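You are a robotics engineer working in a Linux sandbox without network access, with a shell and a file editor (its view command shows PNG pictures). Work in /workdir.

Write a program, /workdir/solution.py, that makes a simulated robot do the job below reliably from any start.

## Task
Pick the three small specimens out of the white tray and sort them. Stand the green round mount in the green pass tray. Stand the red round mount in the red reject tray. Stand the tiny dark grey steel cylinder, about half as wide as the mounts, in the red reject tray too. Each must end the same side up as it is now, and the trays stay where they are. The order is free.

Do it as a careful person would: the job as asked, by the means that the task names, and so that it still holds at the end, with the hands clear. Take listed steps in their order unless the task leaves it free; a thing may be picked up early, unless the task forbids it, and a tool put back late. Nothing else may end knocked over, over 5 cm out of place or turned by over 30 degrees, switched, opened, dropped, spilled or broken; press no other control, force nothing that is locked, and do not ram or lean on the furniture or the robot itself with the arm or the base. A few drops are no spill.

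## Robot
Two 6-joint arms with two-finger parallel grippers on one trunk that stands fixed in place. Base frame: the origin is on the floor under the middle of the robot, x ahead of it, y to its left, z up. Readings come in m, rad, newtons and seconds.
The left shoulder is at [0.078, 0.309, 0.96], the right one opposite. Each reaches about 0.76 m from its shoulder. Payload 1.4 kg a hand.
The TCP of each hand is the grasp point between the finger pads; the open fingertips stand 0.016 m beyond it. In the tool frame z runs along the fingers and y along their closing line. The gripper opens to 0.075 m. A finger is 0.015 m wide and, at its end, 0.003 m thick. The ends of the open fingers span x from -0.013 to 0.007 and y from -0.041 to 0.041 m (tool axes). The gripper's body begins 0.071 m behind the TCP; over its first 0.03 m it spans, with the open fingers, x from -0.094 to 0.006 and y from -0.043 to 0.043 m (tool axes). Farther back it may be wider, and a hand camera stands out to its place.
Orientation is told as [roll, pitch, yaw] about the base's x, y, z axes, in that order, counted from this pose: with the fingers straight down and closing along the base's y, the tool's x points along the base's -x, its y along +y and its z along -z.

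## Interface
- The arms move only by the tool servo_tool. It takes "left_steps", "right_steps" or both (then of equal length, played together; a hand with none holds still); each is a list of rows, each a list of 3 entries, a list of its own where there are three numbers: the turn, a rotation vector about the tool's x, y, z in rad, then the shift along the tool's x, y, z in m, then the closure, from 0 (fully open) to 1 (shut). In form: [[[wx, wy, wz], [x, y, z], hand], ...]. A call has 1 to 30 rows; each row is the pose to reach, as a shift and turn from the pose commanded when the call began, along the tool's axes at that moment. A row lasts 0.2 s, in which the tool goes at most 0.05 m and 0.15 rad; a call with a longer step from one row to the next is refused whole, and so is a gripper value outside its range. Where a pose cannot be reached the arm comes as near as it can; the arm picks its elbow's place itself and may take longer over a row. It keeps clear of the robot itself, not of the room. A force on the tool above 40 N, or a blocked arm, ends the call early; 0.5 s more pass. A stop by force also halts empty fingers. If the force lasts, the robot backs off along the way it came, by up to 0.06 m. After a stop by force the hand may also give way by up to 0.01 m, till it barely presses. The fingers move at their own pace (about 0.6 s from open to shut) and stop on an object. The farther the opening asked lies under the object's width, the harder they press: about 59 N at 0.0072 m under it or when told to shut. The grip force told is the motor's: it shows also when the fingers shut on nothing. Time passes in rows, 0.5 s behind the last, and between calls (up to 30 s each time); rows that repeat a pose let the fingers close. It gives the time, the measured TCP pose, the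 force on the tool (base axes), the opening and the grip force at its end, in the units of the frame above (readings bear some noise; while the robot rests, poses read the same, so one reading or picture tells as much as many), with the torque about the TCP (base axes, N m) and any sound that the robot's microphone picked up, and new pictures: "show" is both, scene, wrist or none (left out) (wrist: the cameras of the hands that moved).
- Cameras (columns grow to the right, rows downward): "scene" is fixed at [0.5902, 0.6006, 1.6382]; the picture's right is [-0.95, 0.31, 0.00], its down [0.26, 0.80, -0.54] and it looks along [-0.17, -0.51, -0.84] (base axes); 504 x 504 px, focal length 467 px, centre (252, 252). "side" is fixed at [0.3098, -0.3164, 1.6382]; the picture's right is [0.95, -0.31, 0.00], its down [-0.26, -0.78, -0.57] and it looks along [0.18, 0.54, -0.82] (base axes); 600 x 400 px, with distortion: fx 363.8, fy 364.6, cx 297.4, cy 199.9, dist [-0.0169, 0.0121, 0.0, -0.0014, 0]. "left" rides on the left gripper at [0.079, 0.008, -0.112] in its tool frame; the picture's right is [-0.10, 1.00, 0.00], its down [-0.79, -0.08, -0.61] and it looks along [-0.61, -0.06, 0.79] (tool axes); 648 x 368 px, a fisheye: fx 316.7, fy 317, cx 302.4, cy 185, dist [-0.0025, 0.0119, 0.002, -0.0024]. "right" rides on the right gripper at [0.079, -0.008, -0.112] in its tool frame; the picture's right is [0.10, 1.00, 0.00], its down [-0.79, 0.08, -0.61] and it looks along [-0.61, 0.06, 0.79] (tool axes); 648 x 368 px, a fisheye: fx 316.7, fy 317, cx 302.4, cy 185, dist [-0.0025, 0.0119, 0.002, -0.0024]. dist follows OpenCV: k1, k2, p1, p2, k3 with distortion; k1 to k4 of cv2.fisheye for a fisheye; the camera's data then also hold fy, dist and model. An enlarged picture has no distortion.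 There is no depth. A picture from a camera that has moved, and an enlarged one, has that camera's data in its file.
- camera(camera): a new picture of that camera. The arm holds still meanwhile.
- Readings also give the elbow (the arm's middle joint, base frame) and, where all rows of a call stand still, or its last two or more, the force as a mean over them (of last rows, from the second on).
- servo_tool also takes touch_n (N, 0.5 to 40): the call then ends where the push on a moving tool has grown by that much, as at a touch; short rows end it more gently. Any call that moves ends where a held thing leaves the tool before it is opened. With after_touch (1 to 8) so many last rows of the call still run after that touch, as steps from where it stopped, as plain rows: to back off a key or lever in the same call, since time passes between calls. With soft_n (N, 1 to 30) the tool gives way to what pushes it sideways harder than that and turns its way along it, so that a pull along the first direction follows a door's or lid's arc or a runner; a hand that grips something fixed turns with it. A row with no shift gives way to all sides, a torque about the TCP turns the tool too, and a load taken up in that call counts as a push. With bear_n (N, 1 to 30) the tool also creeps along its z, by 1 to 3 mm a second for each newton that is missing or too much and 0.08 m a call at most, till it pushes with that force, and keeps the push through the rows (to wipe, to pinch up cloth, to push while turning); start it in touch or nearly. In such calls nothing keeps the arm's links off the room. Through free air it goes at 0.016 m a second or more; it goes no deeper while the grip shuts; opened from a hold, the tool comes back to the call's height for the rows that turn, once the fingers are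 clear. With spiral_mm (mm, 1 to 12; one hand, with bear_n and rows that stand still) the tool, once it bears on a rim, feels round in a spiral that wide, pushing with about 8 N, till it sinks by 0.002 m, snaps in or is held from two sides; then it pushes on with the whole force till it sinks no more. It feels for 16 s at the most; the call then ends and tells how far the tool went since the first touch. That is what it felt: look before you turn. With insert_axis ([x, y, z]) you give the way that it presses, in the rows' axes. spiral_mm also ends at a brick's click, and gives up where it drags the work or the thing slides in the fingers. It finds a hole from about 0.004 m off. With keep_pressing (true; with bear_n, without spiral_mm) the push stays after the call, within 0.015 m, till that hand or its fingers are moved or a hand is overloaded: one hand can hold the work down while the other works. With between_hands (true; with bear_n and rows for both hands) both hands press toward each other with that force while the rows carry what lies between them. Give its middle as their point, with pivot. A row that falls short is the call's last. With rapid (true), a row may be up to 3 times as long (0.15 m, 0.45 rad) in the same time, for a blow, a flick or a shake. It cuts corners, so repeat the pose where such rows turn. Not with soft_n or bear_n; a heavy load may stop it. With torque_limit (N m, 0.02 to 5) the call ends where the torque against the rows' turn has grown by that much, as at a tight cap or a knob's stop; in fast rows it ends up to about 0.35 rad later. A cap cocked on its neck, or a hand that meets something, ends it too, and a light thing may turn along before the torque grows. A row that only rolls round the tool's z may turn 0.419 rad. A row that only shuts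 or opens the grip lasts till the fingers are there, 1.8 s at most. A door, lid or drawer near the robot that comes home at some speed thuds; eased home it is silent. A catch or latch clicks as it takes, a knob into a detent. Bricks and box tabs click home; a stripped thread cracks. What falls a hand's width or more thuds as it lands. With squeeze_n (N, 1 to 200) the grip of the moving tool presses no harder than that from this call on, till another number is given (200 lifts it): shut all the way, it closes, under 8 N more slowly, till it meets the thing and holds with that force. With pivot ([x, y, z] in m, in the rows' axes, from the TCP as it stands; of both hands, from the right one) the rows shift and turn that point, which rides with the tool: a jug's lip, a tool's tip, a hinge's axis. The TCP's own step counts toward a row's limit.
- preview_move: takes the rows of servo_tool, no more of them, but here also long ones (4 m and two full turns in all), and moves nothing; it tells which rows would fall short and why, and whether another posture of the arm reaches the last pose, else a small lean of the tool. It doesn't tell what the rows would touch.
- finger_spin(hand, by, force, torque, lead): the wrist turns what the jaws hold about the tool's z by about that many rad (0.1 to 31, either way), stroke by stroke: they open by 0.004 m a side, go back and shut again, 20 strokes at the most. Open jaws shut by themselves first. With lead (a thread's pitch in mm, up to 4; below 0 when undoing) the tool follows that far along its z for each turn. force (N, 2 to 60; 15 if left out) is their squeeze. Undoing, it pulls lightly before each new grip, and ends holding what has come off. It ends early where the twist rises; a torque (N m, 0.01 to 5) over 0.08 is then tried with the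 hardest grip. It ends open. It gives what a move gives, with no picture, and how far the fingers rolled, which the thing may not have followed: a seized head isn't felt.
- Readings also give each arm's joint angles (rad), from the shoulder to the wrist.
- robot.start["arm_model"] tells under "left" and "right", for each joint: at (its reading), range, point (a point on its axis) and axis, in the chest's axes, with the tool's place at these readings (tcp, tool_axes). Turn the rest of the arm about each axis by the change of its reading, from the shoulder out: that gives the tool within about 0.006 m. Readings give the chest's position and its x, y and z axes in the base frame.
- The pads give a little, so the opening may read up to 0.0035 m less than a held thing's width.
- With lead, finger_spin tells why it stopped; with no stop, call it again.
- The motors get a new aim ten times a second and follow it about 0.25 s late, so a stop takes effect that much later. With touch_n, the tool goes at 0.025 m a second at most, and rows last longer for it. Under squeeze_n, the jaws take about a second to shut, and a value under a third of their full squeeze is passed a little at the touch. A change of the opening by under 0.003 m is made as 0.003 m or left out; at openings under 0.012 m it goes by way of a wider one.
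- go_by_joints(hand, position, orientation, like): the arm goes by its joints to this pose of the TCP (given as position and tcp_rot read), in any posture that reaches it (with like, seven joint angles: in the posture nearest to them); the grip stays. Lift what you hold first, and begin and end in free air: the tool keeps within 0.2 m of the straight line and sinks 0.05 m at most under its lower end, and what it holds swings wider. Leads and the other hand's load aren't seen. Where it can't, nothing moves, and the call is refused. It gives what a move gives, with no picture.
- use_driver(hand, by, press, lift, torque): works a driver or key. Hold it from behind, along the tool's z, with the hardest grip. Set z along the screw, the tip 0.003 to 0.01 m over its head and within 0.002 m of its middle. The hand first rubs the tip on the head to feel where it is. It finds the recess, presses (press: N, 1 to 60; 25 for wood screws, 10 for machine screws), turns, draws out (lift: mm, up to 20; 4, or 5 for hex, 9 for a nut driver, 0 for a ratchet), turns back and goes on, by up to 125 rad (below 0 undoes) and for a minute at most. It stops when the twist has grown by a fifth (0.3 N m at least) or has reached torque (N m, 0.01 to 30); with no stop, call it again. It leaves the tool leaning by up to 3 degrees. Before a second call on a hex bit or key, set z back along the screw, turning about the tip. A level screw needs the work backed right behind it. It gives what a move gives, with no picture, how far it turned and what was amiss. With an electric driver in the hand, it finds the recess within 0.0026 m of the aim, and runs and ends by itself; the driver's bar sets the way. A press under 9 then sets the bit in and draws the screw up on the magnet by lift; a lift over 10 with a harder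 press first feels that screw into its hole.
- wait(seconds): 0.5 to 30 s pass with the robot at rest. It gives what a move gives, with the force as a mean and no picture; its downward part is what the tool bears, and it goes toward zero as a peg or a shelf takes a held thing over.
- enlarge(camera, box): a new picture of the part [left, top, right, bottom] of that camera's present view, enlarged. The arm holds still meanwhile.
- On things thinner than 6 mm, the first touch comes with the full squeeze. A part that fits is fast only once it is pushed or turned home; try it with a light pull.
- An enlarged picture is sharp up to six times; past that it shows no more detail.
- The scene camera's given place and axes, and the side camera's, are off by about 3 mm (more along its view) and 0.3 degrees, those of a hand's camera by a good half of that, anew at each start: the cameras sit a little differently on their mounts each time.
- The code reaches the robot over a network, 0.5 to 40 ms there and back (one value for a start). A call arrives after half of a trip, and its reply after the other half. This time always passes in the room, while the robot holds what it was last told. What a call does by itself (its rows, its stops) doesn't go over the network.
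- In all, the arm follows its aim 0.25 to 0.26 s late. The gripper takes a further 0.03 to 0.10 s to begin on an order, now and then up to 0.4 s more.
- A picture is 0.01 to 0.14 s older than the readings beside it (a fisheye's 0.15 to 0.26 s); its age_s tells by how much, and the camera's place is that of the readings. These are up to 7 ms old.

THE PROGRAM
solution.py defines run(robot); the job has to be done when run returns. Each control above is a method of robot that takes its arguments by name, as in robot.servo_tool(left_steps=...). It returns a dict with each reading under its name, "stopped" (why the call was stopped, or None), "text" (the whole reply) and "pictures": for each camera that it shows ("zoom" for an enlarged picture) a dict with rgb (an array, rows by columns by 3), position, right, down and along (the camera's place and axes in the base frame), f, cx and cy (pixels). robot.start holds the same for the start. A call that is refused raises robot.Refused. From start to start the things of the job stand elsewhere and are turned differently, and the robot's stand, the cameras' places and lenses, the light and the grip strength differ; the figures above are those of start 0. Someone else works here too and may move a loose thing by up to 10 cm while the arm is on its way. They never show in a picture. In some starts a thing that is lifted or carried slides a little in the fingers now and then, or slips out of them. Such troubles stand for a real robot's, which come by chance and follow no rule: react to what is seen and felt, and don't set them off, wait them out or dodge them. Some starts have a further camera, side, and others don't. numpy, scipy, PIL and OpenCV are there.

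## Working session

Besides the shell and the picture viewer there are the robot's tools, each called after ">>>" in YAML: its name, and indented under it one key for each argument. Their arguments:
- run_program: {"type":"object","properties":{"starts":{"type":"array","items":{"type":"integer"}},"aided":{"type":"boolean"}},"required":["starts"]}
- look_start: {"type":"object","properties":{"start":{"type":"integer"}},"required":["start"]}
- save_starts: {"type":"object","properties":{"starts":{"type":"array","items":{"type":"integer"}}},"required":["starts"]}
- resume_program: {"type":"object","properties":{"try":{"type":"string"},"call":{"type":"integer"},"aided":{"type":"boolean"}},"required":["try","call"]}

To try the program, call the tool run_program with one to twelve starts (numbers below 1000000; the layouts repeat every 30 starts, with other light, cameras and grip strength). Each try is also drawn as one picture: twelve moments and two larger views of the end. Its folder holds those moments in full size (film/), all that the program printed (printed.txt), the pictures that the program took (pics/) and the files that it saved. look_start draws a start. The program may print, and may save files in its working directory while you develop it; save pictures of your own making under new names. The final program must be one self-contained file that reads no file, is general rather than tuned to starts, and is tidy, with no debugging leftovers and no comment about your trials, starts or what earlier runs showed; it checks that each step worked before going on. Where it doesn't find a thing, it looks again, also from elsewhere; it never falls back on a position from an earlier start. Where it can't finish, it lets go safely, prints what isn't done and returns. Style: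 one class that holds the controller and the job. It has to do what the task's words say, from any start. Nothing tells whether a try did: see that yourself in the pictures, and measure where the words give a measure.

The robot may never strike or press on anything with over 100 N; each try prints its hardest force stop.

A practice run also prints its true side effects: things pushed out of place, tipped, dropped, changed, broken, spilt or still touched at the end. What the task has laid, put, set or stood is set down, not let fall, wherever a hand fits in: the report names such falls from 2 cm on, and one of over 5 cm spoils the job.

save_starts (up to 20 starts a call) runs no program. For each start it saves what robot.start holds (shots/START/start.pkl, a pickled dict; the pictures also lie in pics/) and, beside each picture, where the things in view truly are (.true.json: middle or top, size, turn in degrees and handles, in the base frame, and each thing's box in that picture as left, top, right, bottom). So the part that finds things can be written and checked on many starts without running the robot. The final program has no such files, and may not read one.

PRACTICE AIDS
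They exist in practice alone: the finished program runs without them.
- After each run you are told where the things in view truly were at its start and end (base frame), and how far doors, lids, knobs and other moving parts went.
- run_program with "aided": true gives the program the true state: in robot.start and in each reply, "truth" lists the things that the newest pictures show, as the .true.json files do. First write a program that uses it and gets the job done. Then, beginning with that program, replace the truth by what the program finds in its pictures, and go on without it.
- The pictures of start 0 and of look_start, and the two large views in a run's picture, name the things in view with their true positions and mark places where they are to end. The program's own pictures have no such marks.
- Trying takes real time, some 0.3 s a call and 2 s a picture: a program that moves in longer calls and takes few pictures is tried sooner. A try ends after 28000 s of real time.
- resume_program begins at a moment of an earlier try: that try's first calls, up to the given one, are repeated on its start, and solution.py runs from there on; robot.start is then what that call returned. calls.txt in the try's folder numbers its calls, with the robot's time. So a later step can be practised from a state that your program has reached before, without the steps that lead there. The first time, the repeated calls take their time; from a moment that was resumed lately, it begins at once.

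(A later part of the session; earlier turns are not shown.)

```bash
cd /workdir/dev; wc -l p*.py hooks.py; cat p1_head.py p2_geom.py
```

```text
   55 p1_head.py
   96 p2_geom.py
  195 p3_vis.py
  474 p4_ctl.py
   51 hooks.py
  871 total
"""Sort three specimens from the white tray into the pass tray and the reject tray.

The trays stand close in front of tall instruments, so the hands lean forward and keep their
bulk on the robot's side.  The fixed cameras give the overview.  The hand cameras measure how
each hand truly stands to a tray, and steer every grasp and every set-down.
"""
import itertools
from types import SimpleNamespace

import cv2
import numpy as np
from scipy.ndimage import map_coordinates
from scipy.spatial.transform import Rotation

# The workplace, in m.  A shape is length, width, height and corner radius.
BENCH_Z = 0.80
TRAY_FLOOR = 0.004
TRAY_WALL = 0.004
WORK_AREA = ((0.28, -0.70), (0.72, 0.70))
TRAYS = {
    "white tray": ("white", (0.170, 0.120, 0.014, 0.008)),
    "red tray": ("red", (0.140, 0.110, 0.022, 0.008)),
    "green tray": ("green", (0.140, 0.110, 0.022, 0.008)),
}
SPECIMENS = {
    "steel cylinder": ("grey", (0.016, 0.016, 0.010, 0.008), "red tray"),
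    "red mount": ("red", (0.030, 0.030, 0.020, 0.015), "red tray"),
    "green mount": ("green", (0.030, 0.030, 0.020, 0.015), "green tray"),
}

# The hand, in its tool frame.  The y of a finger counts outward from its pad.
FULL_GAP = 0.075
NIP = np.array([0.006, 0.0, 0.016])  # the fingers' lowest corner when the hand leans
FINGERTIP = np.array([
    (0.0053, 0.0, -0.001), (0.006, 0.0, 0.0147), (0.0047, 0.0, 0.016), (-0.0058, 0.0, 0.016),
    (-0.021, 0.0, -0.001), (0.0053, 0.0058, -0.001), (0.006, 0.0026, 0.0147),
    (0.0047, 0.0026, 0.016), (-0.0058, 0.0026, 0.016), (-0.021, 0.0058, -0.001)])
FINGER = np.vstack([FINGERTIP, [(0.006, 0.0042, 0.007), (0.006, 0.012, -0.012), (0.006, 0.019, -0.025)]])
BODY = np.array([(-0.094, -0.05, -0.065), (-0.094, 0.05, -0.065)])
WRIST = np.array([-0.044, 0.0, -0.1665])
WRIST_MOTOR = (0.095, 0.033)  # length from the wrist, and radius

# How the work is done.  Heights are those of the nip.
LEAN = np.radians(40)
PARKING = np.array([0.28, 0.45, 0.96])
LOOK_BACK = 0.095
LOOK_Z = BENCH_Z + 0.085
HOVER_Z = BENCH_Z + 0.042
FINGER_ROOM = 0.007
SQUEEZE_N = 30
ARM_SPAN = 0.66
HAND_YAWS = np.radians(np.arange(-45, 46, 15))
TRAY_YAWS = np.radians(np.arange(0, 180, 7.5))

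UP = np.array([0.0, 0.0, 1.0])


# ---------------------------------------------------------------------------------- geometry

def turn(vector):
    """Rotation matrix of a rotation vector."""
    return Rotation.from_rotvec(vector).as_matrix()


def turn_vector(matrix):
    """Rotation vector of a rotation matrix."""
    return Rotation.from_matrix(matrix).as_rotvec()


def tool_axes(roll, pitch, yaw):
    """The tool's axes, as columns, for an orientation as the robot tells it."""
    return Rotation.from_euler("xyz", [roll, pitch, yaw]).as_matrix() @ np.diag([-1.0, 1.0, -1.0])


def footprint(shape, grow=0.0):
    """Points round a rounded rectangle that is grown by a margin."""
    length, width, _, radius = shape
    points = []
    for quarter, signs in enumerate([(1, 1), (-1, 1), (-1, -1), (1, -1)]):
        angles = (np.linspace(0, 1, 9) + quarter) * np.pi / 2
        centre = np.multiply(signs, [length / 2 - radius, width / 2 - radius])
        points.append(centre + (radius + grow) * np.c_[np.cos(angles), np.sin(angles)])
    return np.vstack(points)


def along(path, lengths, shares):
    """Points at the given shares of a path whose pieces have the given lengths."""
    run = np.r_[0, np.cumsum(lengths)]
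    return np.stack([np.interp(shares * run[-1], run, column) for column in path.T], axis=1)


def make_thing(name, z):
    """A tray or specimen that stands at a height; its place is still to be found."""
    colour, shape = (TRAYS.get(name) or SPECIMENS[name])[:2]
    return SimpleNamespace(name=name, colour=colour, shape=shape, foot=z * UP, yaw=0.0)


def solid(thing):
    """Corner points of a thing's convex hull in the base frame; its edges are rounded."""
    height = thing.shape[2]
    low, high = (0.0035, 0.0018) if thing.name in TRAYS else (0.0008, 0.0008)
    layers = [(0, low), (0.3 * low, 0.3 * low), (low, 0),
              (height - high, 0), (height - 0.3 * high, 0.3 * high), (height, high)]
    points = np.vstack([np.insert(footprint(thing.shape, -inset), 2, z, axis=1) for z, inset in layers])
    return points @ turn(thing.yaw * UP).T + thing.foot


def outside(thing, points):
    """Level distance of points from a thing's outline; below zero inside it."""
    length, width, _, radius = thing.shape
    local = ((np.asarray(points) - thing.foot) @ turn(thing.yaw * UP))[..., :2]
    excess = np.abs(local) - [length / 2 - radius, width / 2 - radius]
    return np.linalg.norm(np.maximum(excess, 0), axis=-1) + np.minimum(excess.max(axis=-1), 0) - radius


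def changed(record, **fields):
    """A copy of a record with some fields replaced."""
    return SimpleNamespace(**{**vars(record), **fields})


def fingers(outline, gap):
    """The points of both fingers in the tool frame, from those of one."""
    return [(outline + [0, gap / 2, 0]) * [1, side, 1] for side in (1, -1)]


def arm_frames(chain, angles):
    """TCP, tool axes, and each joint's point and axis, at the given joint angles."""
    rotation, shift = chain.chest_axes, chain.chest
    points, axes = [], []
    for point, axis, change in zip(chain.points, chain.axes, angles - chain.at):
        step = turn(axis * change)
        shift = shift + rotation @ (point - step @ point)
        rotation = rotation @ step
        points.append(rotation @ point + shift)
        axes.append(rotation @ axis)
    return rotation @ chain.tcp + shift, rotation @ chain.tool, np.array(points), np.array(axes)


def arm_posture(chain, position, axes):
    """Joint angles that bring the tool to a pose, or None."""
    angles = chain.at.copy()
    for _ in range(30):
        tcp, tool, points, joint_axes = arm_frames(chain, angles)
        error = np.r_[position - tcp, 0.2 * turn_vector(axes @ tool.T)]
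        if np.linalg.norm(error) < 3e-4:
            return angles
        slopes = np.c_[np.cross(joint_axes, tcp - points), 0.2 * joint_axes].T
        step = np.linalg.solve(slopes.T @ slopes + 1e-4 * np.eye(len(angles)), slopes.T @ error)
        step *= min(1.0, 0.4 / np.abs(step).max())
        angles = np.clip(angles + step, *chain.limits.T)
    return None
```

```bash
cd /workdir/dev; cat p3_vis.py; cat hooks.py build.sh
```

```text
# ------------------------------------------------------------------------------------ vision

def make_view(picture):
    """A picture with its camera's data, in the form that the functions below take."""
    return SimpleNamespace(
        rgb=picture["rgb"].astype(np.float32),
        eye=np.array(picture["position"], float),
        axes=np.stack([picture[key] for key in ("right", "down", "along")], axis=1),
        focal=np.array([picture["f"], picture.get("fy", picture["f"])]),
        centre=np.array([picture["cx"], picture["cy"]]) - 0.5,
        model=picture.get("model"),
        dist=picture.get("dist"))


def project(view, points):
    """Pixel (column, row) of each point; NaN where the lens cannot see it."""
    local = (np.asarray(points) - view.eye) @ view.axes
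    across = np.linalg.norm(local[..., :2], axis=-1, keepdims=True) + 1e-12
    angle = np.arctan2(across, local[..., 2:])
    angle = np.where(angle < (1.0 if view.model == "radial" else 1.4), angle, np.nan)
    if view.model == "fisheye":
        radius = angle * np.polyval([*view.dist[::-1], 1.0], angle ** 2)
        flat = local[..., :2] / across * radius
    else:
        flat = local[..., :2] / across * np.tan(angle)
    if view.model == "radial":
        k1, k2, p1, p2, k3 = view.dist
        r2 = np.sum(flat ** 2, axis=-1, keepdims=True)
        gain = np.polyval([k3, k2, k1, 1.0], r2) + 2 * flat @ np.array([[p2], [p1]])
        flat = flat * gain + r2 * [p2, p1]
    return view.centre + view.focal * flat


def sample(image, pixels):
    """Values of a one-channel image at pixels; NaN outside the image."""
    pixels = np.nan_to_num(pixels, nan=-9.0)
    return map_coordinates(image, [pixels[..., 1], pixels[..., 0]], order=1, cval=np.nan)


def likeness(view, colour):
    """How much each pixel looks like a colour; a clear edge is a step of one or more."""
    red, green, blue = np.moveaxis(cv2.GaussianBlur(view.rgb, (0, 0), 0.7), -1, 0)
    total = red + green + blue + 30
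    if colour == "red":
        return np.clip((red - np.maximum(green, blue)) / total / 0.15, 0, 1.5)
    if colour == "green":
        return np.clip((green - np.maximum(red, blue)) / total / 0.08, 0, 2.0)
    low = np.minimum(np.minimum(red, green), blue)
    high = np.maximum(np.maximum(red, green), blue)
    if colour == "white":
        return np.log(low + 15) / 0.5
    return -np.log(high + 15) / 0.3 - np.clip((high - low) / total - 0.08, 0, 0.15) / 0.03


def blank(view, like, corners):
    """Take a convex solid out of a likeness image."""
    pixels = project(view, corners)
    if np.isfinite(pixels).all():
        cv2.fillConvexPoly(like, cv2.convexHull(np.rint(pixels).astype(np.int32)), float(np.nanmin(like)))


def frame_box(view, points):
    """The square part of a view that holds some points, as left, top, right, bottom."""
    pixels = project(view, points)
    low, high = np.nanmin(pixels, axis=0), np.nanmax(pixels, axis=0)
    size = np.array(view.rgb.shape[1::-1])
    width = int(min((high - low).max() + 4, size.min()))
    corner = np.clip((low + high - width) / 2, 0, size - width).astype(int)
    return [*corner.tolist(), *(corner + width).tolist()]


def search(view, like, thing, area, yaws):
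    """The pose within an area at which a thing's outline stands out best, and its score.

    The picture is laid onto the planes of the thing's foot and top.  Where both show the thing
    lies its footprint, whatever the angle of view.
    """
    width, height = thing.shape[1:3]
    step = max(width / 36, 0.001)
    band = max(width / 24, 0.002)
    pad = int((np.hypot(*thing.shape[:2]) / 2 + band) / step) + 1
    low, high = np.array(area)
    counts = ((high - low) / step).astype(int) + 1
    xs, ys = (low[i] + step * np.arange(-pad, counts[i] + pad) for i in range(2))
    grid = np.stack(np.meshgrid(xs, ys, [thing.foot[2]], indexing="ij"), axis=-1)[:, :, 0]
    plan = np.minimum(*(sample(like, project(view, grid + z * UP)) for z in (0, height)))

    rings = [np.vstack([ring, ring[:1]]) for ring in (footprint(thing.shape, g) for g in (-band, band))]
    lengths = np.linalg.norm(np.diff(rings[1], axis=0), axis=1)
    rings = [along(ring, lengths, np.arange(32) / 32) for ring in rings]
    best = (-np.inf, None)
    for yaw in yaws:
        inner, outer = (np.rint(ring @ turn(yaw * UP)[:2, :2].T / step).astype(int) + pad for ring in rings)
        score = np.zeros(counts, np.float32)
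        for (i, j), (k, m) in zip(inner, outer):
            contrast = (plan[i:i + counts[0], j:j + counts[1]] - plan[k:k + counts[0], m:m + counts[1]])
            score += np.nan_to_num(np.clip(contrast, -0.5, 1.0))
        cell = np.unravel_index(score.argmax(), score.shape)
        if score[cell] / len(inner) > best[0]:
            foot = np.r_[low + step * np.array(cell), thing.foot[2]]
            best = (score[cell] / len(inner), changed(thing, foot=foot, yaw=yaw))
    return best


def silhouette(view, corners, count):
    """Points spread over the silhouette of a convex solid, their pixels and outward normals."""
    rays = corners - view.eye
    rays /= np.linalg.norm(rays, axis=1, keepdims=True)
    ahead = rays.mean(axis=0)
    across = np.linalg.svd(ahead[None])[2][1:]
    flat = 1000 * (rays @ across.T) / (rays @ ahead)[:, None]
    order = cv2.convexHull(flat.astype(np.float32), returnPoints=False)[:, 0]
    order = np.r_[order, order[0]]
    lengths = np.linalg.norm(np.diff(rays[order], axis=0), axis=1)
    shares = (np.arange(count) + 0.5) / count
    points = along(corners[order], lengths, shares)
    pixels = project(view, points)
    tangents = project(view, along(corners[order], lengths, shares + 1e-3)) - pixels
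    normals = tangents[:, ::-1] * [1, -1] / (np.linalg.norm(tangents, axis=1, keepdims=True) + 1e-12)
    facing = np.nansum((pixels - project(view, corners.mean(axis=0))) * normals)
    return points, pixels, normals * np.sign(facing)


def find_edges(view, like, pixels, normals, reach, sharp):
    """Offset of the nearby edge along each normal; NaN where there is none.

    The edge is where the likeness falls most, or, if sharp, where the colour changes most.
    """
    offsets = np.arange(-reach - 1.5, reach + 1.75, 0.5)
    lines = pixels[:, None] + offsets[:, None] * normals[:, None]
    profile = sample(like, lines)
    fall = profile[:, :-6] - profile[:, 6:]
    slope = profile[:, 2:-4] - profile[:, 4:-2] + 0.2 * fall
    if sharp:
        smooth = cv2.GaussianBlur(view.rgb, (0, 0), 0.7)
        colours = np.stack([sample(smooth[..., channel], lines) for channel in range(3)], axis=-1)
        slope = np.linalg.norm(colours[:, 2:-4] - colours[:, 4:-2], axis=-1)
    slope = np.nan_to_num(np.where(fall > 0.1, slope, 0))
    rows = np.arange(len(pixels))
    peak = np.clip(slope.argmax(axis=1), 1, slope.shape[1] - 2)
    before, top, after = (slope[rows, peak + shift] for shift in (-1, 0, 1))
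    between = np.clip(0.5 * (before - after) / np.minimum(before - 2 * top + after, -1e-9), -1, 1)
    return np.where(fall[rows, peak] > 0.25, offsets[peak + 3] + 0.5 * between, np.nan)


def fit(view, like, solids, pivot, spread, reach, usable=None):
    """Move convex solids as one body until their silhouettes lie on the picture's edges.

    spread holds the expected size of the turn about the pivot and of the shift (six numbers),
    reach the farthest edge to look for, in pixels.  Returns the turn, the shift and the share
    of the silhouette that the picture confirms.
    """
    def moved(state, points):
        return (points - pivot) @ turn(state[:3]).T + pivot + state[3:]

    state = np.zeros(6)
    stiffness = np.asarray(spread, float) ** -2
    for radius in [*np.geomspace(max(reach, 3), 3, 6), 2, 2]:
        parts = [silhouette(view, moved(state, corners), 120) for corners in solids]
        points, pixels, normals = (np.vstack(column) for column in zip(*parts))
        points = (points - pivot - state[3:]) @ turn(state[:3]) + pivot
        if usable is not None:
            points, pixels, normals = (array[usable(points)] for array in (points, pixels, normals))
        offsets = find_edges(view, like, pixels, normals, radius, sharp=radius < 3)
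        found = np.isfinite(offsets)
        if found.sum() < 12:
            return np.eye(3), np.zeros(3), 0.0
        points, normals = points[found], normals[found]
        edges = pixels[found] + offsets[found, None] * normals

        def misses(trial):
            return np.nan_to_num(np.sum((project(view, moved(trial, points)) - edges) * normals, axis=1))

        for _ in range(3):
            miss = misses(state)
            slopes = np.stack([(misses(state + step) - miss) / 1e-6 for step in 1e-6 * np.eye(6)], axis=1)
            weights = 1 / (radius ** 2 + (4 * miss) ** 2)
            state -= np.linalg.solve(slopes.T @ (weights[:, None] * slopes) + np.diag(stiffness),
                                     slopes.T @ (weights * miss) + stiffness * state)
    return turn(state[:3]), state[3:], np.sum(np.abs(misses(state)) < 1.2) / len(found)


def pixel_size(view, point):
    """Metres that a pixel covers at a point."""
    return np.linalg.norm(point - view.eye) / view.focal[0]


def settle(view, like, thing, slack, usable=None):
    """Fit an upright thing to a picture, starting within slack of it; returns share and thing."""
    spread = [1e-4, 1e-4, 0.3 if thing.name in TRAYS else 1e-4, 0.05, 0.05, 0.002]
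    rotation, shift, share = fit(view, like, [solid(thing)], thing.foot, spread,
                                 slack / pixel_size(view, thing.foot), usable)
    return share, changed(thing, foot=thing.foot + shift, yaw=thing.yaw + turn_vector(rotation)[2])


# ---- development hooks
import pickle as _pk, traceback as _tb
_LOG = []; _REC = []
def _f(v):
    if isinstance(v, SimpleNamespace):
        if hasattr(v, 'side'): return v.side[0].upper()
        if hasattr(v, 'foot'): return f"<{v.name} {np.round(v.foot*1000,1).tolist()} {np.degrees(v.yaw):.0f}>"
        return '<view>'
    if isinstance(v, np.ndarray): return str(np.round(v*1000, 1).tolist()) if v.size <= 3 else '<arr>'
    if isinstance(v, (tuple, list)): return '(' + ','.join(map(_f, v[:4])) + ')'
    if isinstance(v, float): return f'{v:.3f}'
    return '<fn>' if callable(v) else str(v)
class _Robot:
    def __init__(s, r): s.r = r; s.start = r.start; s.Refused = r.Refused; _REC.append(('start', {}, r.start)); s.npic = 0
    def __getattr__(s, n):
        def call(**k):
            o = getattr(s.r, n)(**k); _REC.append((n, k, o))
            if n in ('camera', 'enlarge'): s.npic += 1; _LOG.append(f"    [{len(_REC)-1}] pic {s.npic} {k}")
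            return o
        return call
def _wrap(n):
    fn = getattr(SpecimenSorter, n)
    def w(self, *a, **k):
        if n in _TOP: _LOG.append(f"[{len(_REC)-1}] t{self.reading['t']} {n} {_f(a)}")
        o = fn(self, *a, **k); x = ''
        h = a[0] if a and hasattr(a[0], 'side') else None
        if n == 'send':
            r = self.reading; x = f"nip {_f(self.true_pose(h)[0])} lag {_f(self.read_pose(h)[0]-h.aim)} F {r[h.side+'_force']} gap {r[h.side+'_finger_gap']} {r[h.side+'_gripper_force']}"
            x += ' '.join(l for l in r['text'].split('\n') if 'sound' in l or 'hear' in l)
            _LOG.append(f"      [{len(_REC)-1}] {h.side[0]} {x}"); return o
        if n in ('register', 'close_look'): x = f"E {np.degrees(turn_vector(h.twist)).round(1).tolist()} d {_f(h.offset)} nip {_f(self.true_pose(h)[0])}"
        if n == 'register': x += ' ' + _f(self.things.get(a[2]))
        if n == 'check_camera': x = _f(h.camera_shift)
        if n == 'survey': x = ' '.join(map(_f, self.things.values()))
        if n not in _TOP or o is not None or x: _LOG.append(f"  {n} {_f(a)} -> {_f(o)} {x}")
        return o
    setattr(SpecimenSorter, n, w)
_TOP = ('pick', 'place', 'set_down', 'look_at', 'park_', 'find', 'recover', 'inspect', 'right_up', 'find_tray')
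for _n in _TOP + ('send', 'register', 'close_look', 'check_camera', 'survey', 'plan', 'spot', 'stands'):
    if hasattr(SpecimenSorter, _n): _wrap(_n)
_fit = fit
def fit(*a, **k):
    o = _fit(*a, **k); _LOG.append(f"        fit share {o[2]:.2f}"); return o
_run = run
def run(robot):
    try: _run(_Robot(robot))
    except Exception: print(_tb.format_exc()[-700:])
    finally:
        open('log.txt', 'w').write('\n'.join(_LOG)); _pk.dump(_REC, open('rec.pkl', 'wb'))
#!/bin/bash
cd /workdir/dev
if [ "$1" = final ]; then cat p[0-9]_*.py > ../solution.py; else cat p[0-9]_*.py hooks.py $1 > ../solution.py; fi
python3 -m py_compile ../solution.py; rm -rf ../__pycache__
```

```bash
cd /workdir/dev; cat p4_ctl.py
```

```text
# ----------------------------------------------------------------------------------- the job

class SpecimenSorter:
    """Finds the trays and specimens, and carries each specimen to its tray.

    Poses in this class are true ones.  Each hand keeps the turn and the shift (hand.twist,
    hand.offset) that lead from its readings to its true pose.  A step that does not work out
    raises RuntimeError, after which the specimen is looked for anew.
    """

    def __init__(self, robot):
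        self.robot = robot
        self.reading = robot.start
        self.fixed_cameras = [name for name in ("scene", "side") if name in robot.start["pictures"]]
        self.hands = [self.make_hand(side) for side in ("left", "right")]
        self.things = {}
        self.done = set()
        self.lane_x = None
        self.back_x = None

    def make_hand(self, side):
        model = self.reading["arm_model"][side]
        live = [i for i, axis in enumerate(model["axis"]) if np.any(axis)]
        at, limits, points, axes = (np.array(model[key], float)[live] for key in ("at", "range", "point", "axis"))
        chain = SimpleNamespace(
            at=at, limits=limits, points=points, axes=axes / np.linalg.norm(axes, axis=1, keepdims=True),
            tcp=np.array(model["tcp"]), tool=np.array(model["tool_axes"]).T,
            chest=np.array(self.reading["chest position"]), chest_axes=np.array(self.reading["chest axes"]).T)
        hand = SimpleNamespace(side=side, chain=chain, twist=np.eye(3), offset=np.zeros(3), measured=False,
                               camera_shift=None, gap=FULL_GAP, parked=False, load=None)
        hand.aim, hand.aim_axes = self.read_pose(hand)
        return hand

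    # ---- moving

    def read_pose(self, hand):
        """TCP and tool axes as the robot reads them."""
        return np.array(self.reading[hand.side + "_position"]), tool_axes(*self.reading[hand.side + "_tcp_rot"])

    def true_pose(self, hand):
        """Nip and tool axes as they truly are."""
        position, axes = self.read_pose(hand)
        axes = hand.twist @ axes
        return position + hand.offset + axes @ NIP, axes

    @staticmethod
    def as_read(hand, nip, yaw):
        """What the robot reads when the leaning hand is truly at this place and yaw."""
        axes = tool_axes(0, -LEAN, yaw)
        return nip - axes @ NIP - hand.offset, hand.twist.T @ axes

    def send(self, hand, position, axes, speed=0.15, pause=1, **options):
        """Command a straight, smooth move to a pose of the readings' frame."""
        shift, spin = position - hand.aim, turn_vector(axes @ hand.aim_axes.T)
        rows = int(np.ceil(max(np.linalg.norm(shift) / (0.2 * speed), np.linalg.norm(spin) / 0.08, 1)))
        shares = np.arange(1, rows + 1) / rows
        shares = np.r_[shares - 0.5 * np.sin(2 * np.pi * shares) / (2 * np.pi), np.ones(pause)]
        closure = float(np.clip(1 - hand.gap / FULL_GAP, 0, 1))
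        reached = 0.0
        for part in np.array_split(shares, len(shares) // 30 + 1):
            steps = [[(hand.aim_axes.T @ spin * share).tolist(), (hand.aim_axes.T @ shift * share).tolist(), closure]
                     for share in part - reached]
            self.reading = self.robot.servo_tool(**{hand.side + "_steps": steps}, **options)
            if self.reading["stopped"]:
                hand.aim, hand.aim_axes = self.read_pose(hand)
                raise RuntimeError(f"the {hand.side} hand was stopped: {self.reading['stopped']}")
            hand.aim = hand.aim + shift * (part[-1] - reached)
            hand.aim_axes = turn(spin * (part[-1] - reached)) @ hand.aim_axes
            reached = part[-1]

    def miss(self, hand, nip):
        """The way from where the nip is to where it should be."""
        return nip - self.true_pose(hand)[0]

    def move(self, hand, nip, yaw=0.0, speed=0.15, tolerance=0.006):
        """Go straight to a pose, and make up for what the soft joints leave short."""
        position, axes = self.as_read(hand, nip, yaw)
        if arm_posture(hand.chain, position, axes) is None:
            raise RuntimeError(f"the {hand.side} hand cannot reach {np.round(nip, 3)}")
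        hand.parked = False
        self.send(hand, position, axes, speed)
        self.correct(hand, nip, tolerance)

    def correct(self, hand, nip, tolerance):
        """Shift the command by what is missing, till the nip is close enough."""
        for _ in range(3):
            miss = self.miss(hand, nip)
            if np.linalg.norm(miss) < tolerance:
                return
            self.send(hand, hand.aim + 0.8 * miss, hand.aim_axes, 0.05)

    def rise(self, hand, z):
        """Go straight up to a height."""
        for _ in range(3):
            lacking = z - self.true_pose(hand)[0][2]
            if lacking < 0.003:
                return
            self.send(hand, hand.aim + lacking * UP, hand.aim_axes, 0.05)

    def descend(self, hand, nip):
        """Come straight down onto a place, in steps that each correct the one before."""
        for height in (0.014, 0.005, 0.0):
            self.send(hand, hand.aim + self.miss(hand, nip + height * UP), hand.aim_axes, 0.04)

    def travel(self, hand, nip, yaw=0.0, tolerance=0.006):
        """Go to a pose along the lane of the trays, with the other hand out of the way."""
        for other in self.hands:
            if other is not hand:
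                self.park(other)
        self.rise(hand, min(nip[2], LOOK_Z))
        speed = 0.08 if hand.load else 0.15
        start = self.true_pose(hand)[0]
        if abs(start[1] - nip[1]) > 0.06:
            for end in (start, nip):
                if end[0] > self.lane_x + 0.01:
                    self.move(hand, np.array([self.lane_x, end[1], max(end[2], nip[2])]), yaw, speed, 0.012)
        self.move(hand, nip, yaw, speed, tolerance)

    def park(self, hand):
        """Take a hand back to its own side."""
        if hand.parked:
            return
        self.rise(hand, LOOK_Z)
        start = self.true_pose(hand)[0]
        if self.lane_x is not None and start[0] > self.lane_x:
            self.send(hand, hand.aim - [start[0] - self.lane_x + 0.02, 0, 0], hand.aim_axes)
        self.move(hand, PARKING * [1, 1 if hand.side == "left" else -1, 1], tolerance=0.03)
        hand.parked = True

    def set_gap(self, hand, gap):
        """Open or shut the fingers, and give them time."""
        hand.gap = gap
        self.send(hand, hand.aim, hand.aim_axes, pause=5 if gap == 0 else 2, squeeze_n=SQUEEZE_N)

    # ---- seeing

    def picture(self, camera, box=None):
        """A new view from a camera, or an enlarged one of a box in it."""
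        if box is None:
            return make_view(self.robot.camera(camera=camera)["pictures"][camera])
        return make_view(self.robot.enlarge(camera=camera, box=box)["pictures"]["zoom"])

    def in_tool_frame(self, view, reading, side):
        """A hand camera's view with its place told in the tool frame."""
        axes = tool_axes(*reading[side + "_tcp_rot"])
        return changed(view, eye=axes.T @ (view.eye - reading[side + "_position"]), axes=axes.T @ view.axes)

    def in_base_frame(self, hand, view):
        """A view told in the tool frame, put at its true place."""
        nip, axes = self.true_pose(hand)
        shift = np.zeros(3) if hand.camera_shift is None else hand.camera_shift
        return changed(view, eye=nip + axes @ (view.eye + shift - NIP), axes=axes @ view.axes)

    def hand_picture(self, hand, points=None):
        """A view from a hand, told in the tool frame; enlarged about points of that frame, if given."""
        box = None
        if points is not None:
            whole = self.in_tool_frame(make_view(self.robot.start["pictures"][hand.side]), self.robot.start, hand.side)
            box = frame_box(whole, points)
        return self.in_tool_frame(self.picture(hand.side, box), self.reading, hand.side)

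    def check_camera(self, hand):
        """Measure on the fingertips how the hand's camera sits off its nominal place."""
        tips = fingers(FINGERTIP, self.reading[hand.side + "_finger_gap"])
        view = self.hand_picture(hand, np.vstack(tips) * [1, 1.3, 1.5])
        _, shift, share = fit(view, likeness(view, "grey"), tips, np.zeros(3), [1e-5] * 3 + [0.003] * 3,
                              0.005 / pixel_size(view, NIP), usable=lambda points: points[:, 2] > 0.001)
        if share > 0.6 and np.linalg.norm(shift) < 0.01:
            hand.camera_shift = -shift

    def register(self, hand, picture, name):
        """Find a tray in a hand's picture, and learn from it how the hand truly stands.

        The tray lies level on the bench, which gives the hand's tilt and height.  If it is about
        where it was, it gives the rest of the hand's pose too; otherwise it has been moved.
        """
        view = self.in_base_frame(hand, picture)
        pivot = self.read_pose(hand)[0] + hand.offset
        known = self.things.get(name)
        tray = known or make_thing(name, BENCH_Z)
        like = likeness(view, tray.colour)
        area = (pivot[:2] - [0.06, 0.2], pivot[:2] + [0.22, 0.2])
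        doubt = np.radians(2.0 if hand.measured else 6.0)
        guesses = []
        for tilt in itertools.product(np.linspace(-doubt, doubt, 3 if hand.measured else 5), repeat=2):
            tilt = turn([*tilt, 0])
            tilted = changed(view, eye=pivot + tilt @ (view.eye - pivot), axes=tilt @ view.axes)
            guesses.append((*search(tilted, like, tray, area, TRAY_YAWS), tilt))
        fits = []
        for _, guess, tilt in sorted(guesses, key=lambda entry: -entry[0])[:3]:
            corners = (solid(guess) - pivot) @ tilt + pivot
            rotation, shift, share = fit(view, like, [corners], pivot,
                                         [doubt, doubt, 0.2, 0.03, 0.03, doubt / 10], 10)
            fits.append((share, guess, rotation @ tilt.T, shift))
        share, guess, rotation, shift = max(fits, key=lambda entry: entry[0])
        level = Rotation.align_vectors([UP], [rotation @ UP])[0].as_matrix()
        foot = pivot + level @ (rotation @ (guess.foot - pivot) + shift)
        yaw = guess.yaw + turn_vector(level @ rotation)[2]
        if share < 0.4 or abs(foot[2] - BENCH_Z) > 0.025 or np.linalg.norm(turn_vector(level)) > 0.2:
            return False

        swing = (tray.yaw - yaw + np.pi / 2) % np.pi - np.pi / 2
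        turned = pivot + turn(swing * UP) @ (foot - pivot)
        if known and abs(swing) < 2 * doubt + 0.02 and np.linalg.norm((turned - known.foot)[:2]) < doubt / 6 + 0.01:
            hand.twist = turn(swing * UP) @ level @ hand.twist
            hand.offset = hand.offset + known.foot - turned
        else:
            hand.twist = level @ hand.twist
            hand.offset = hand.offset + (BENCH_Z - foot[2]) * UP
            self.things[name] = changed(tray, foot=np.r_[foot[:2], BENCH_Z], yaw=yaw)
        hand.measured = True
        return True

    def tray_under(self, point):
        """The tray that a point is over, or None."""
        for name in TRAYS:
            if name in self.things and outside(self.things[name], point) < 0:
                return self.things[name]
        return None

    def ground(self, point):
        """A point's place on what lies under it."""
        return np.r_[point[:2], BENCH_Z + (TRAY_FLOOR if self.tray_under(point) else 0)]

    def spot(self, view, name, area):
        """A specimen that stands in an area of a view, or None."""
        specimen = make_thing(name, BENCH_Z + TRAY_FLOOR)
        like = likeness(view, specimen.colour)
        if specimen.colour == "grey":
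            for other in SPECIMENS:
                if other != name and other in self.things:
                    blank(view, like, solid(self.things[other]))
        score, specimen = search(view, like, specimen, area, [0.0])
        if score < 0.45:
            return None
        tray = self.tray_under(specimen.foot)

        def over_the_rim(points):
            rays = view.eye - points
            heights = np.maximum(BENCH_Z + tray.shape[2] - points[:, 2:], 0)
            return outside(tray, points + rays * heights / rays[:, 2:]) < -TRAY_WALL - 0.001

        specimen = changed(specimen, foot=self.ground(specimen.foot))
        share, specimen = settle(view, like, specimen, 0.003, over_the_rim if tray else None)
        return specimen if share > 0.5 else None

    def survey(self):
        """Find the trays with the fixed cameras."""
        views = [self.picture(camera) for camera in self.fixed_cameras]
        for name in TRAYS:
            found = []
            for view in views:
                tray = make_thing(name, BENCH_Z)
                like = likeness(view, tray.colour)
                score, tray = search(view, like, tray, WORK_AREA, TRAY_YAWS)
                if score > 0.45:
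                    found.append((score, settle(view, like, tray, 0.008)[1]))
            if found:
                tray = max(found, key=lambda entry: entry[0])[1]
                self.things[name] = changed(tray, foot=np.r_[tray.foot[:2], BENCH_Z])

    def look_at(self, hand, name):
        """Look at a tray from in front of it; returns the view."""
        self.travel(hand, np.r_[self.things[name].foot[:2] - [LOOK_BACK, 0], LOOK_Z], tolerance=0.012)
        if hand.camera_shift is None:
            self.set_gap(hand, 0.06)
            self.check_camera(hand)
        picture = self.hand_picture(hand)
        if not self.register(hand, picture, name):
            raise RuntimeError(f"the {name} is not where it was")
        return self.in_base_frame(hand, picture)

    def take_stock(self, view, tray):
        """Note the specimens in and near a tray."""
        area = (tray.foot[:2] - [0.09, 0.18], tray.foot[:2] + [0.09, 0.18])
        for name in reversed(SPECIMENS):
            specimen = None if name in self.done else self.spot(view, name, area)
            if specimen:
                self.things[name] = changed(specimen, foot=self.ground(specimen.foot))

    def close_look(self, hand, name):
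        """Measure a specimen under the hand in an enlarged picture; returns it, or None."""
        foot = self.things[name].foot
        nip, axes = self.true_pose(hand)
        region = foot + np.array(list(itertools.product((-0.03, 0.03), (-0.035, 0.035), (0, 0.02))))
        view = self.in_base_frame(hand, self.hand_picture(hand, (region - nip) @ axes + NIP))
        specimen = self.spot(view, name, (foot[:2] - 0.02, foot[:2] + 0.02))
        if specimen:
            self.things[name] = changed(specimen, foot=self.ground(specimen.foot))
            hand.offset = hand.offset + self.things[name].foot - specimen.foot
            return self.things[name]
        return None

    # ---- planning

    @staticmethod
    def nip_for(specimen, foot):
        """Where the nip is when the fingers hold a specimen that stands at a place."""
        return foot + (0.0045 if specimen.shape[2] > 0.015 else 0.0015) * UP

    def clearance(self, points, name):
        """Least distance from points to the trays' walls and to the specimens but one."""
        least = np.inf
        for thing in self.things.values():
            if thing.name != name:
                across = outside(thing, points)
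                if thing.name in TRAYS:
                    across = np.abs(across + TRAY_WALL / 2) - TRAY_WALL / 2
                above = points[:, 2] - thing.foot[2] - thing.shape[2]
                least = min(least, np.maximum(across, above).min())
        return least

    def finger_clearance(self, specimen, foot, yaw):
        points = np.vstack(fingers(FINGER, specimen.shape[0] + 2 * FINGER_ROOM)) - NIP
        return self.clearance(points @ tool_axes(0, -LEAN, yaw).T + self.nip_for(specimen, foot), specimen.name)

    def can_work(self, hand, specimen, foot, yaw, bend):
        """Whether a hand reaches a place with its elbow bent, and stays in front of the instruments."""
        nip = self.nip_for(specimen, foot)
        axes = tool_axes(0, -LEAN, yaw)
        tray = self.tray_under(foot)
        limit = max(self.back_x, solid(tray)[:, 0].max() - 0.02) if tray else self.back_x
        if ((BODY - NIP) @ axes.T + nip)[:, 0].max() > limit:
            return False
        angles = arm_posture(hand.chain, *self.as_read(hand, nip, yaw))
        if angles is None or angles[2] < bend + (0 if hand.measured else 0.25):
            return False
        wrist = nip + axes @ (WRIST - NIP)
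        motor = hand.twist @ arm_frames(hand.chain, angles)[3][4]
        motor *= -np.sign(motor @ axes[:, 0])
        return wrist[0] + WRIST_MOTOR[0] * motor[0] + WRIST_MOTOR[1] * np.hypot(*motor[1:]) < limit

    def choose(self, hand, specimen, places, bend=0.55):
        """The best of some (cost, foot) places for a hand and a specimen: (cost, foot, yaw) or None."""
        options = []
        for (cost, foot), yaw in itertools.product(places, HAND_YAWS):
            room = self.finger_clearance(specimen, foot, yaw)
            if room > 0.0015:
                options.append((cost + 0.03 * abs(yaw) + 4 * max(0.008 - room, 0), foot, yaw))
        shoulder = hand.chain.chest + hand.chain.chest_axes @ hand.chain.points[0]
        for cost, foot, yaw in sorted(options, key=lambda option: option[0]):
            if np.linalg.norm((foot - shoulder)[:2]) < ARM_SPAN and self.can_work(hand, specimen, foot, yaw, bend):
                return cost, foot, yaw
        return None

    def places_in(self, tray, specimen):
        """Free (cost, foot) places in a tray; a tray for two specimens is filled from its ends."""
        shared = sum(entry[2] == tray.name for entry in SPECIMENS.values()) > 1
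        ends = np.outer([-1, 1], turn(tray.yaw * UP)[:, 0]) * (0.025 if shared else 0)
        wanted = tray.foot + ends - [0.005, 0, 0]
        places = []
        for x, y in itertools.product(np.arange(-0.06, 0.061, 0.01), repeat=2):
            foot = tray.foot + [x, y, TRAY_FLOOR]
            room = self.clearance(foot[None], specimen.name) - specimen.shape[0] / 2
            if outside(tray, foot) < 0 and room > 0.012:
                cost = np.linalg.norm((wanted - foot)[:, :2], axis=1).min() + 0.3 * x + 2 * max(0.025 - room, 0)
                places.append((cost, foot))
        return places

    def relay_places(self, specimen):
        """Places where a specimen may wait for the other hand: in the white tray, or else in any."""
        return [(cost + (0 if name == "white tray" else 1), foot)
                for name in TRAYS for cost, foot in self.places_in(self.things[name], specimen)]

    def plan(self, specimen):
        """The hand that moves a specimen next, and the tray that it takes it to."""
        goal = self.things[SPECIMENS[specimen.name][2]]
        for bend in (1.2, 0.6):
            takers = [hand for hand in self.hands if self.choose(hand, specimen, [(0, specimen.foot)], bend)]
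            for hand in sorted(takers, key=lambda hand: hand.parked):
                if self.choose(hand, specimen, self.places_in(goal, specimen), bend):
                    return hand, goal.name, None
        for hand in takers:
            other, = (each for each in self.hands if each is not hand)
            for _, foot in sorted(self.relay_places(specimen), key=lambda place: place[0]):
                if all(self.choose(each, specimen, [(0, foot)], 0.7) for each in (other, hand)):
                    return hand, self.tray_under(foot).name, foot
        raise RuntimeError(f"no hand can bring the {specimen.name} to the {goal.name}")

    # ---- handling

    def holds(self, hand, specimen):
        """Whether the fingers are as far apart as the specimen is wide."""
        return -0.0055 < self.reading[hand.side + "_finger_gap"] - specimen.shape[0] < 0.002

    def pick(self, hand, name):
        """Take a specimen and lift it clear."""
        specimen = self.things[name]
        tray = self.tray_under(specimen.foot)
        self.take_stock(self.look_at(hand, tray.name), self.things[tray.name])
        self.set_gap(hand, specimen.shape[0] + 2 * FINGER_ROOM)
        for _ in range(3):
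            specimen = self.things[name]
            choice = self.choose(hand, specimen, [(0, specimen.foot)])
            if choice is None:
                raise RuntimeError(f"the {hand.side} hand cannot take the {name}")
            self.travel(hand, np.r_[specimen.foot[:2], HOVER_Z], choice[2], 0.004)
            specimen = self.close_look(hand, name)
            if specimen is None:
                raise RuntimeError(f"the {name} is not where it was")
            if np.linalg.norm(self.miss(hand, specimen.foot)[:2]) < 0.008:
                break
        nip = self.nip_for(specimen, specimen.foot)
        self.descend(hand, nip)
        self.correct(hand, nip, 0.0015)
        self.close_look(hand, name)
        specimen = self.things[name]
        self.correct(hand, self.nip_for(specimen, specimen.foot), 0.0025)
        self.set_gap(hand, 0)
        if not self.holds(hand, specimen):
            raise RuntimeError(f"the fingers missed the {name}")
        hand.load = self.things.pop(name)
        self.rise(hand, HOVER_Z)

    def place(self, hand, tray_name, relay):
        """Carry the held specimen to a tray, set it down and let go."""
        specimen = hand.load
        for visit in range(4):
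            places = [(0, relay)] if relay is not None else self.places_in(self.things[tray_name], specimen)
            choice = self.choose(hand, specimen, places)
            if choice is None:
                raise RuntimeError(f"the {hand.side} hand cannot reach into the {tray_name}")
            _, foot, yaw = choice
            if visit and np.linalg.norm(self.miss(hand, foot)[:2]) < 0.02:
                break
            self.travel(hand, np.r_[foot[:2] - [0.01, 0], HOVER_Z], yaw)
            if not self.register(hand, self.hand_picture(hand), tray_name):
                raise RuntimeError(f"the {tray_name} is not where it was")
        self.move(hand, np.r_[foot[:2], HOVER_Z], yaw, 0.05, 0.005)
        self.set_down(hand, foot)

    def set_down(self, hand, foot):
        """Lower the held specimen till the ground stops it, and let go."""
        specimen = hand.load
        self.descend(hand, self.nip_for(specimen, foot) + 0.003 * UP)
        lag = self.read_pose(hand)[0][2] - hand.aim[2]
        for _ in range(10):
            self.send(hand, hand.aim - 0.003 * UP, hand.aim_axes, 0.02)
            pressed = self.read_pose(hand)[0][2] - hand.aim[2] - lag
            if pressed > 0.005:
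                break
        self.send(hand, hand.aim + pressed * UP, hand.aim_axes, 0.02)
        self.things[specimen.name] = changed(specimen, foot=self.ground(self.true_pose(hand)[0]))
        hand.load = None
        self.set_gap(hand, specimen.shape[0] + 2 * FINGER_ROOM)
        self.rise(hand, HOVER_Z)

    # ---- the whole job

    def run(self):
        self.survey()
        white = self.things["white tray"]
        self.lane_x, self.back_x = white.foot[0], solid(white)[:, 0].max()
        for hand in self.hands:
            self.park(hand)
        hand = self.hands[0] if white.foot[1] > 0.1 else self.hands[1]
        self.take_stock(self.look_at(hand, "white tray"), white)
        for name in SPECIMENS:
            while name not in self.done:
                hand, tray_name, relay = self.plan(self.things[name])
                self.pick(hand, name)
                self.place(hand, tray_name, relay)
                self.close_look(hand, name)
                if relay is None:
                    self.done.add(name)
                    self.look_at(hand, tray_name)
        for hand in self.hands:
            self.park(hand)


def run(robot):
    SpecimenSorter(robot).run()
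```

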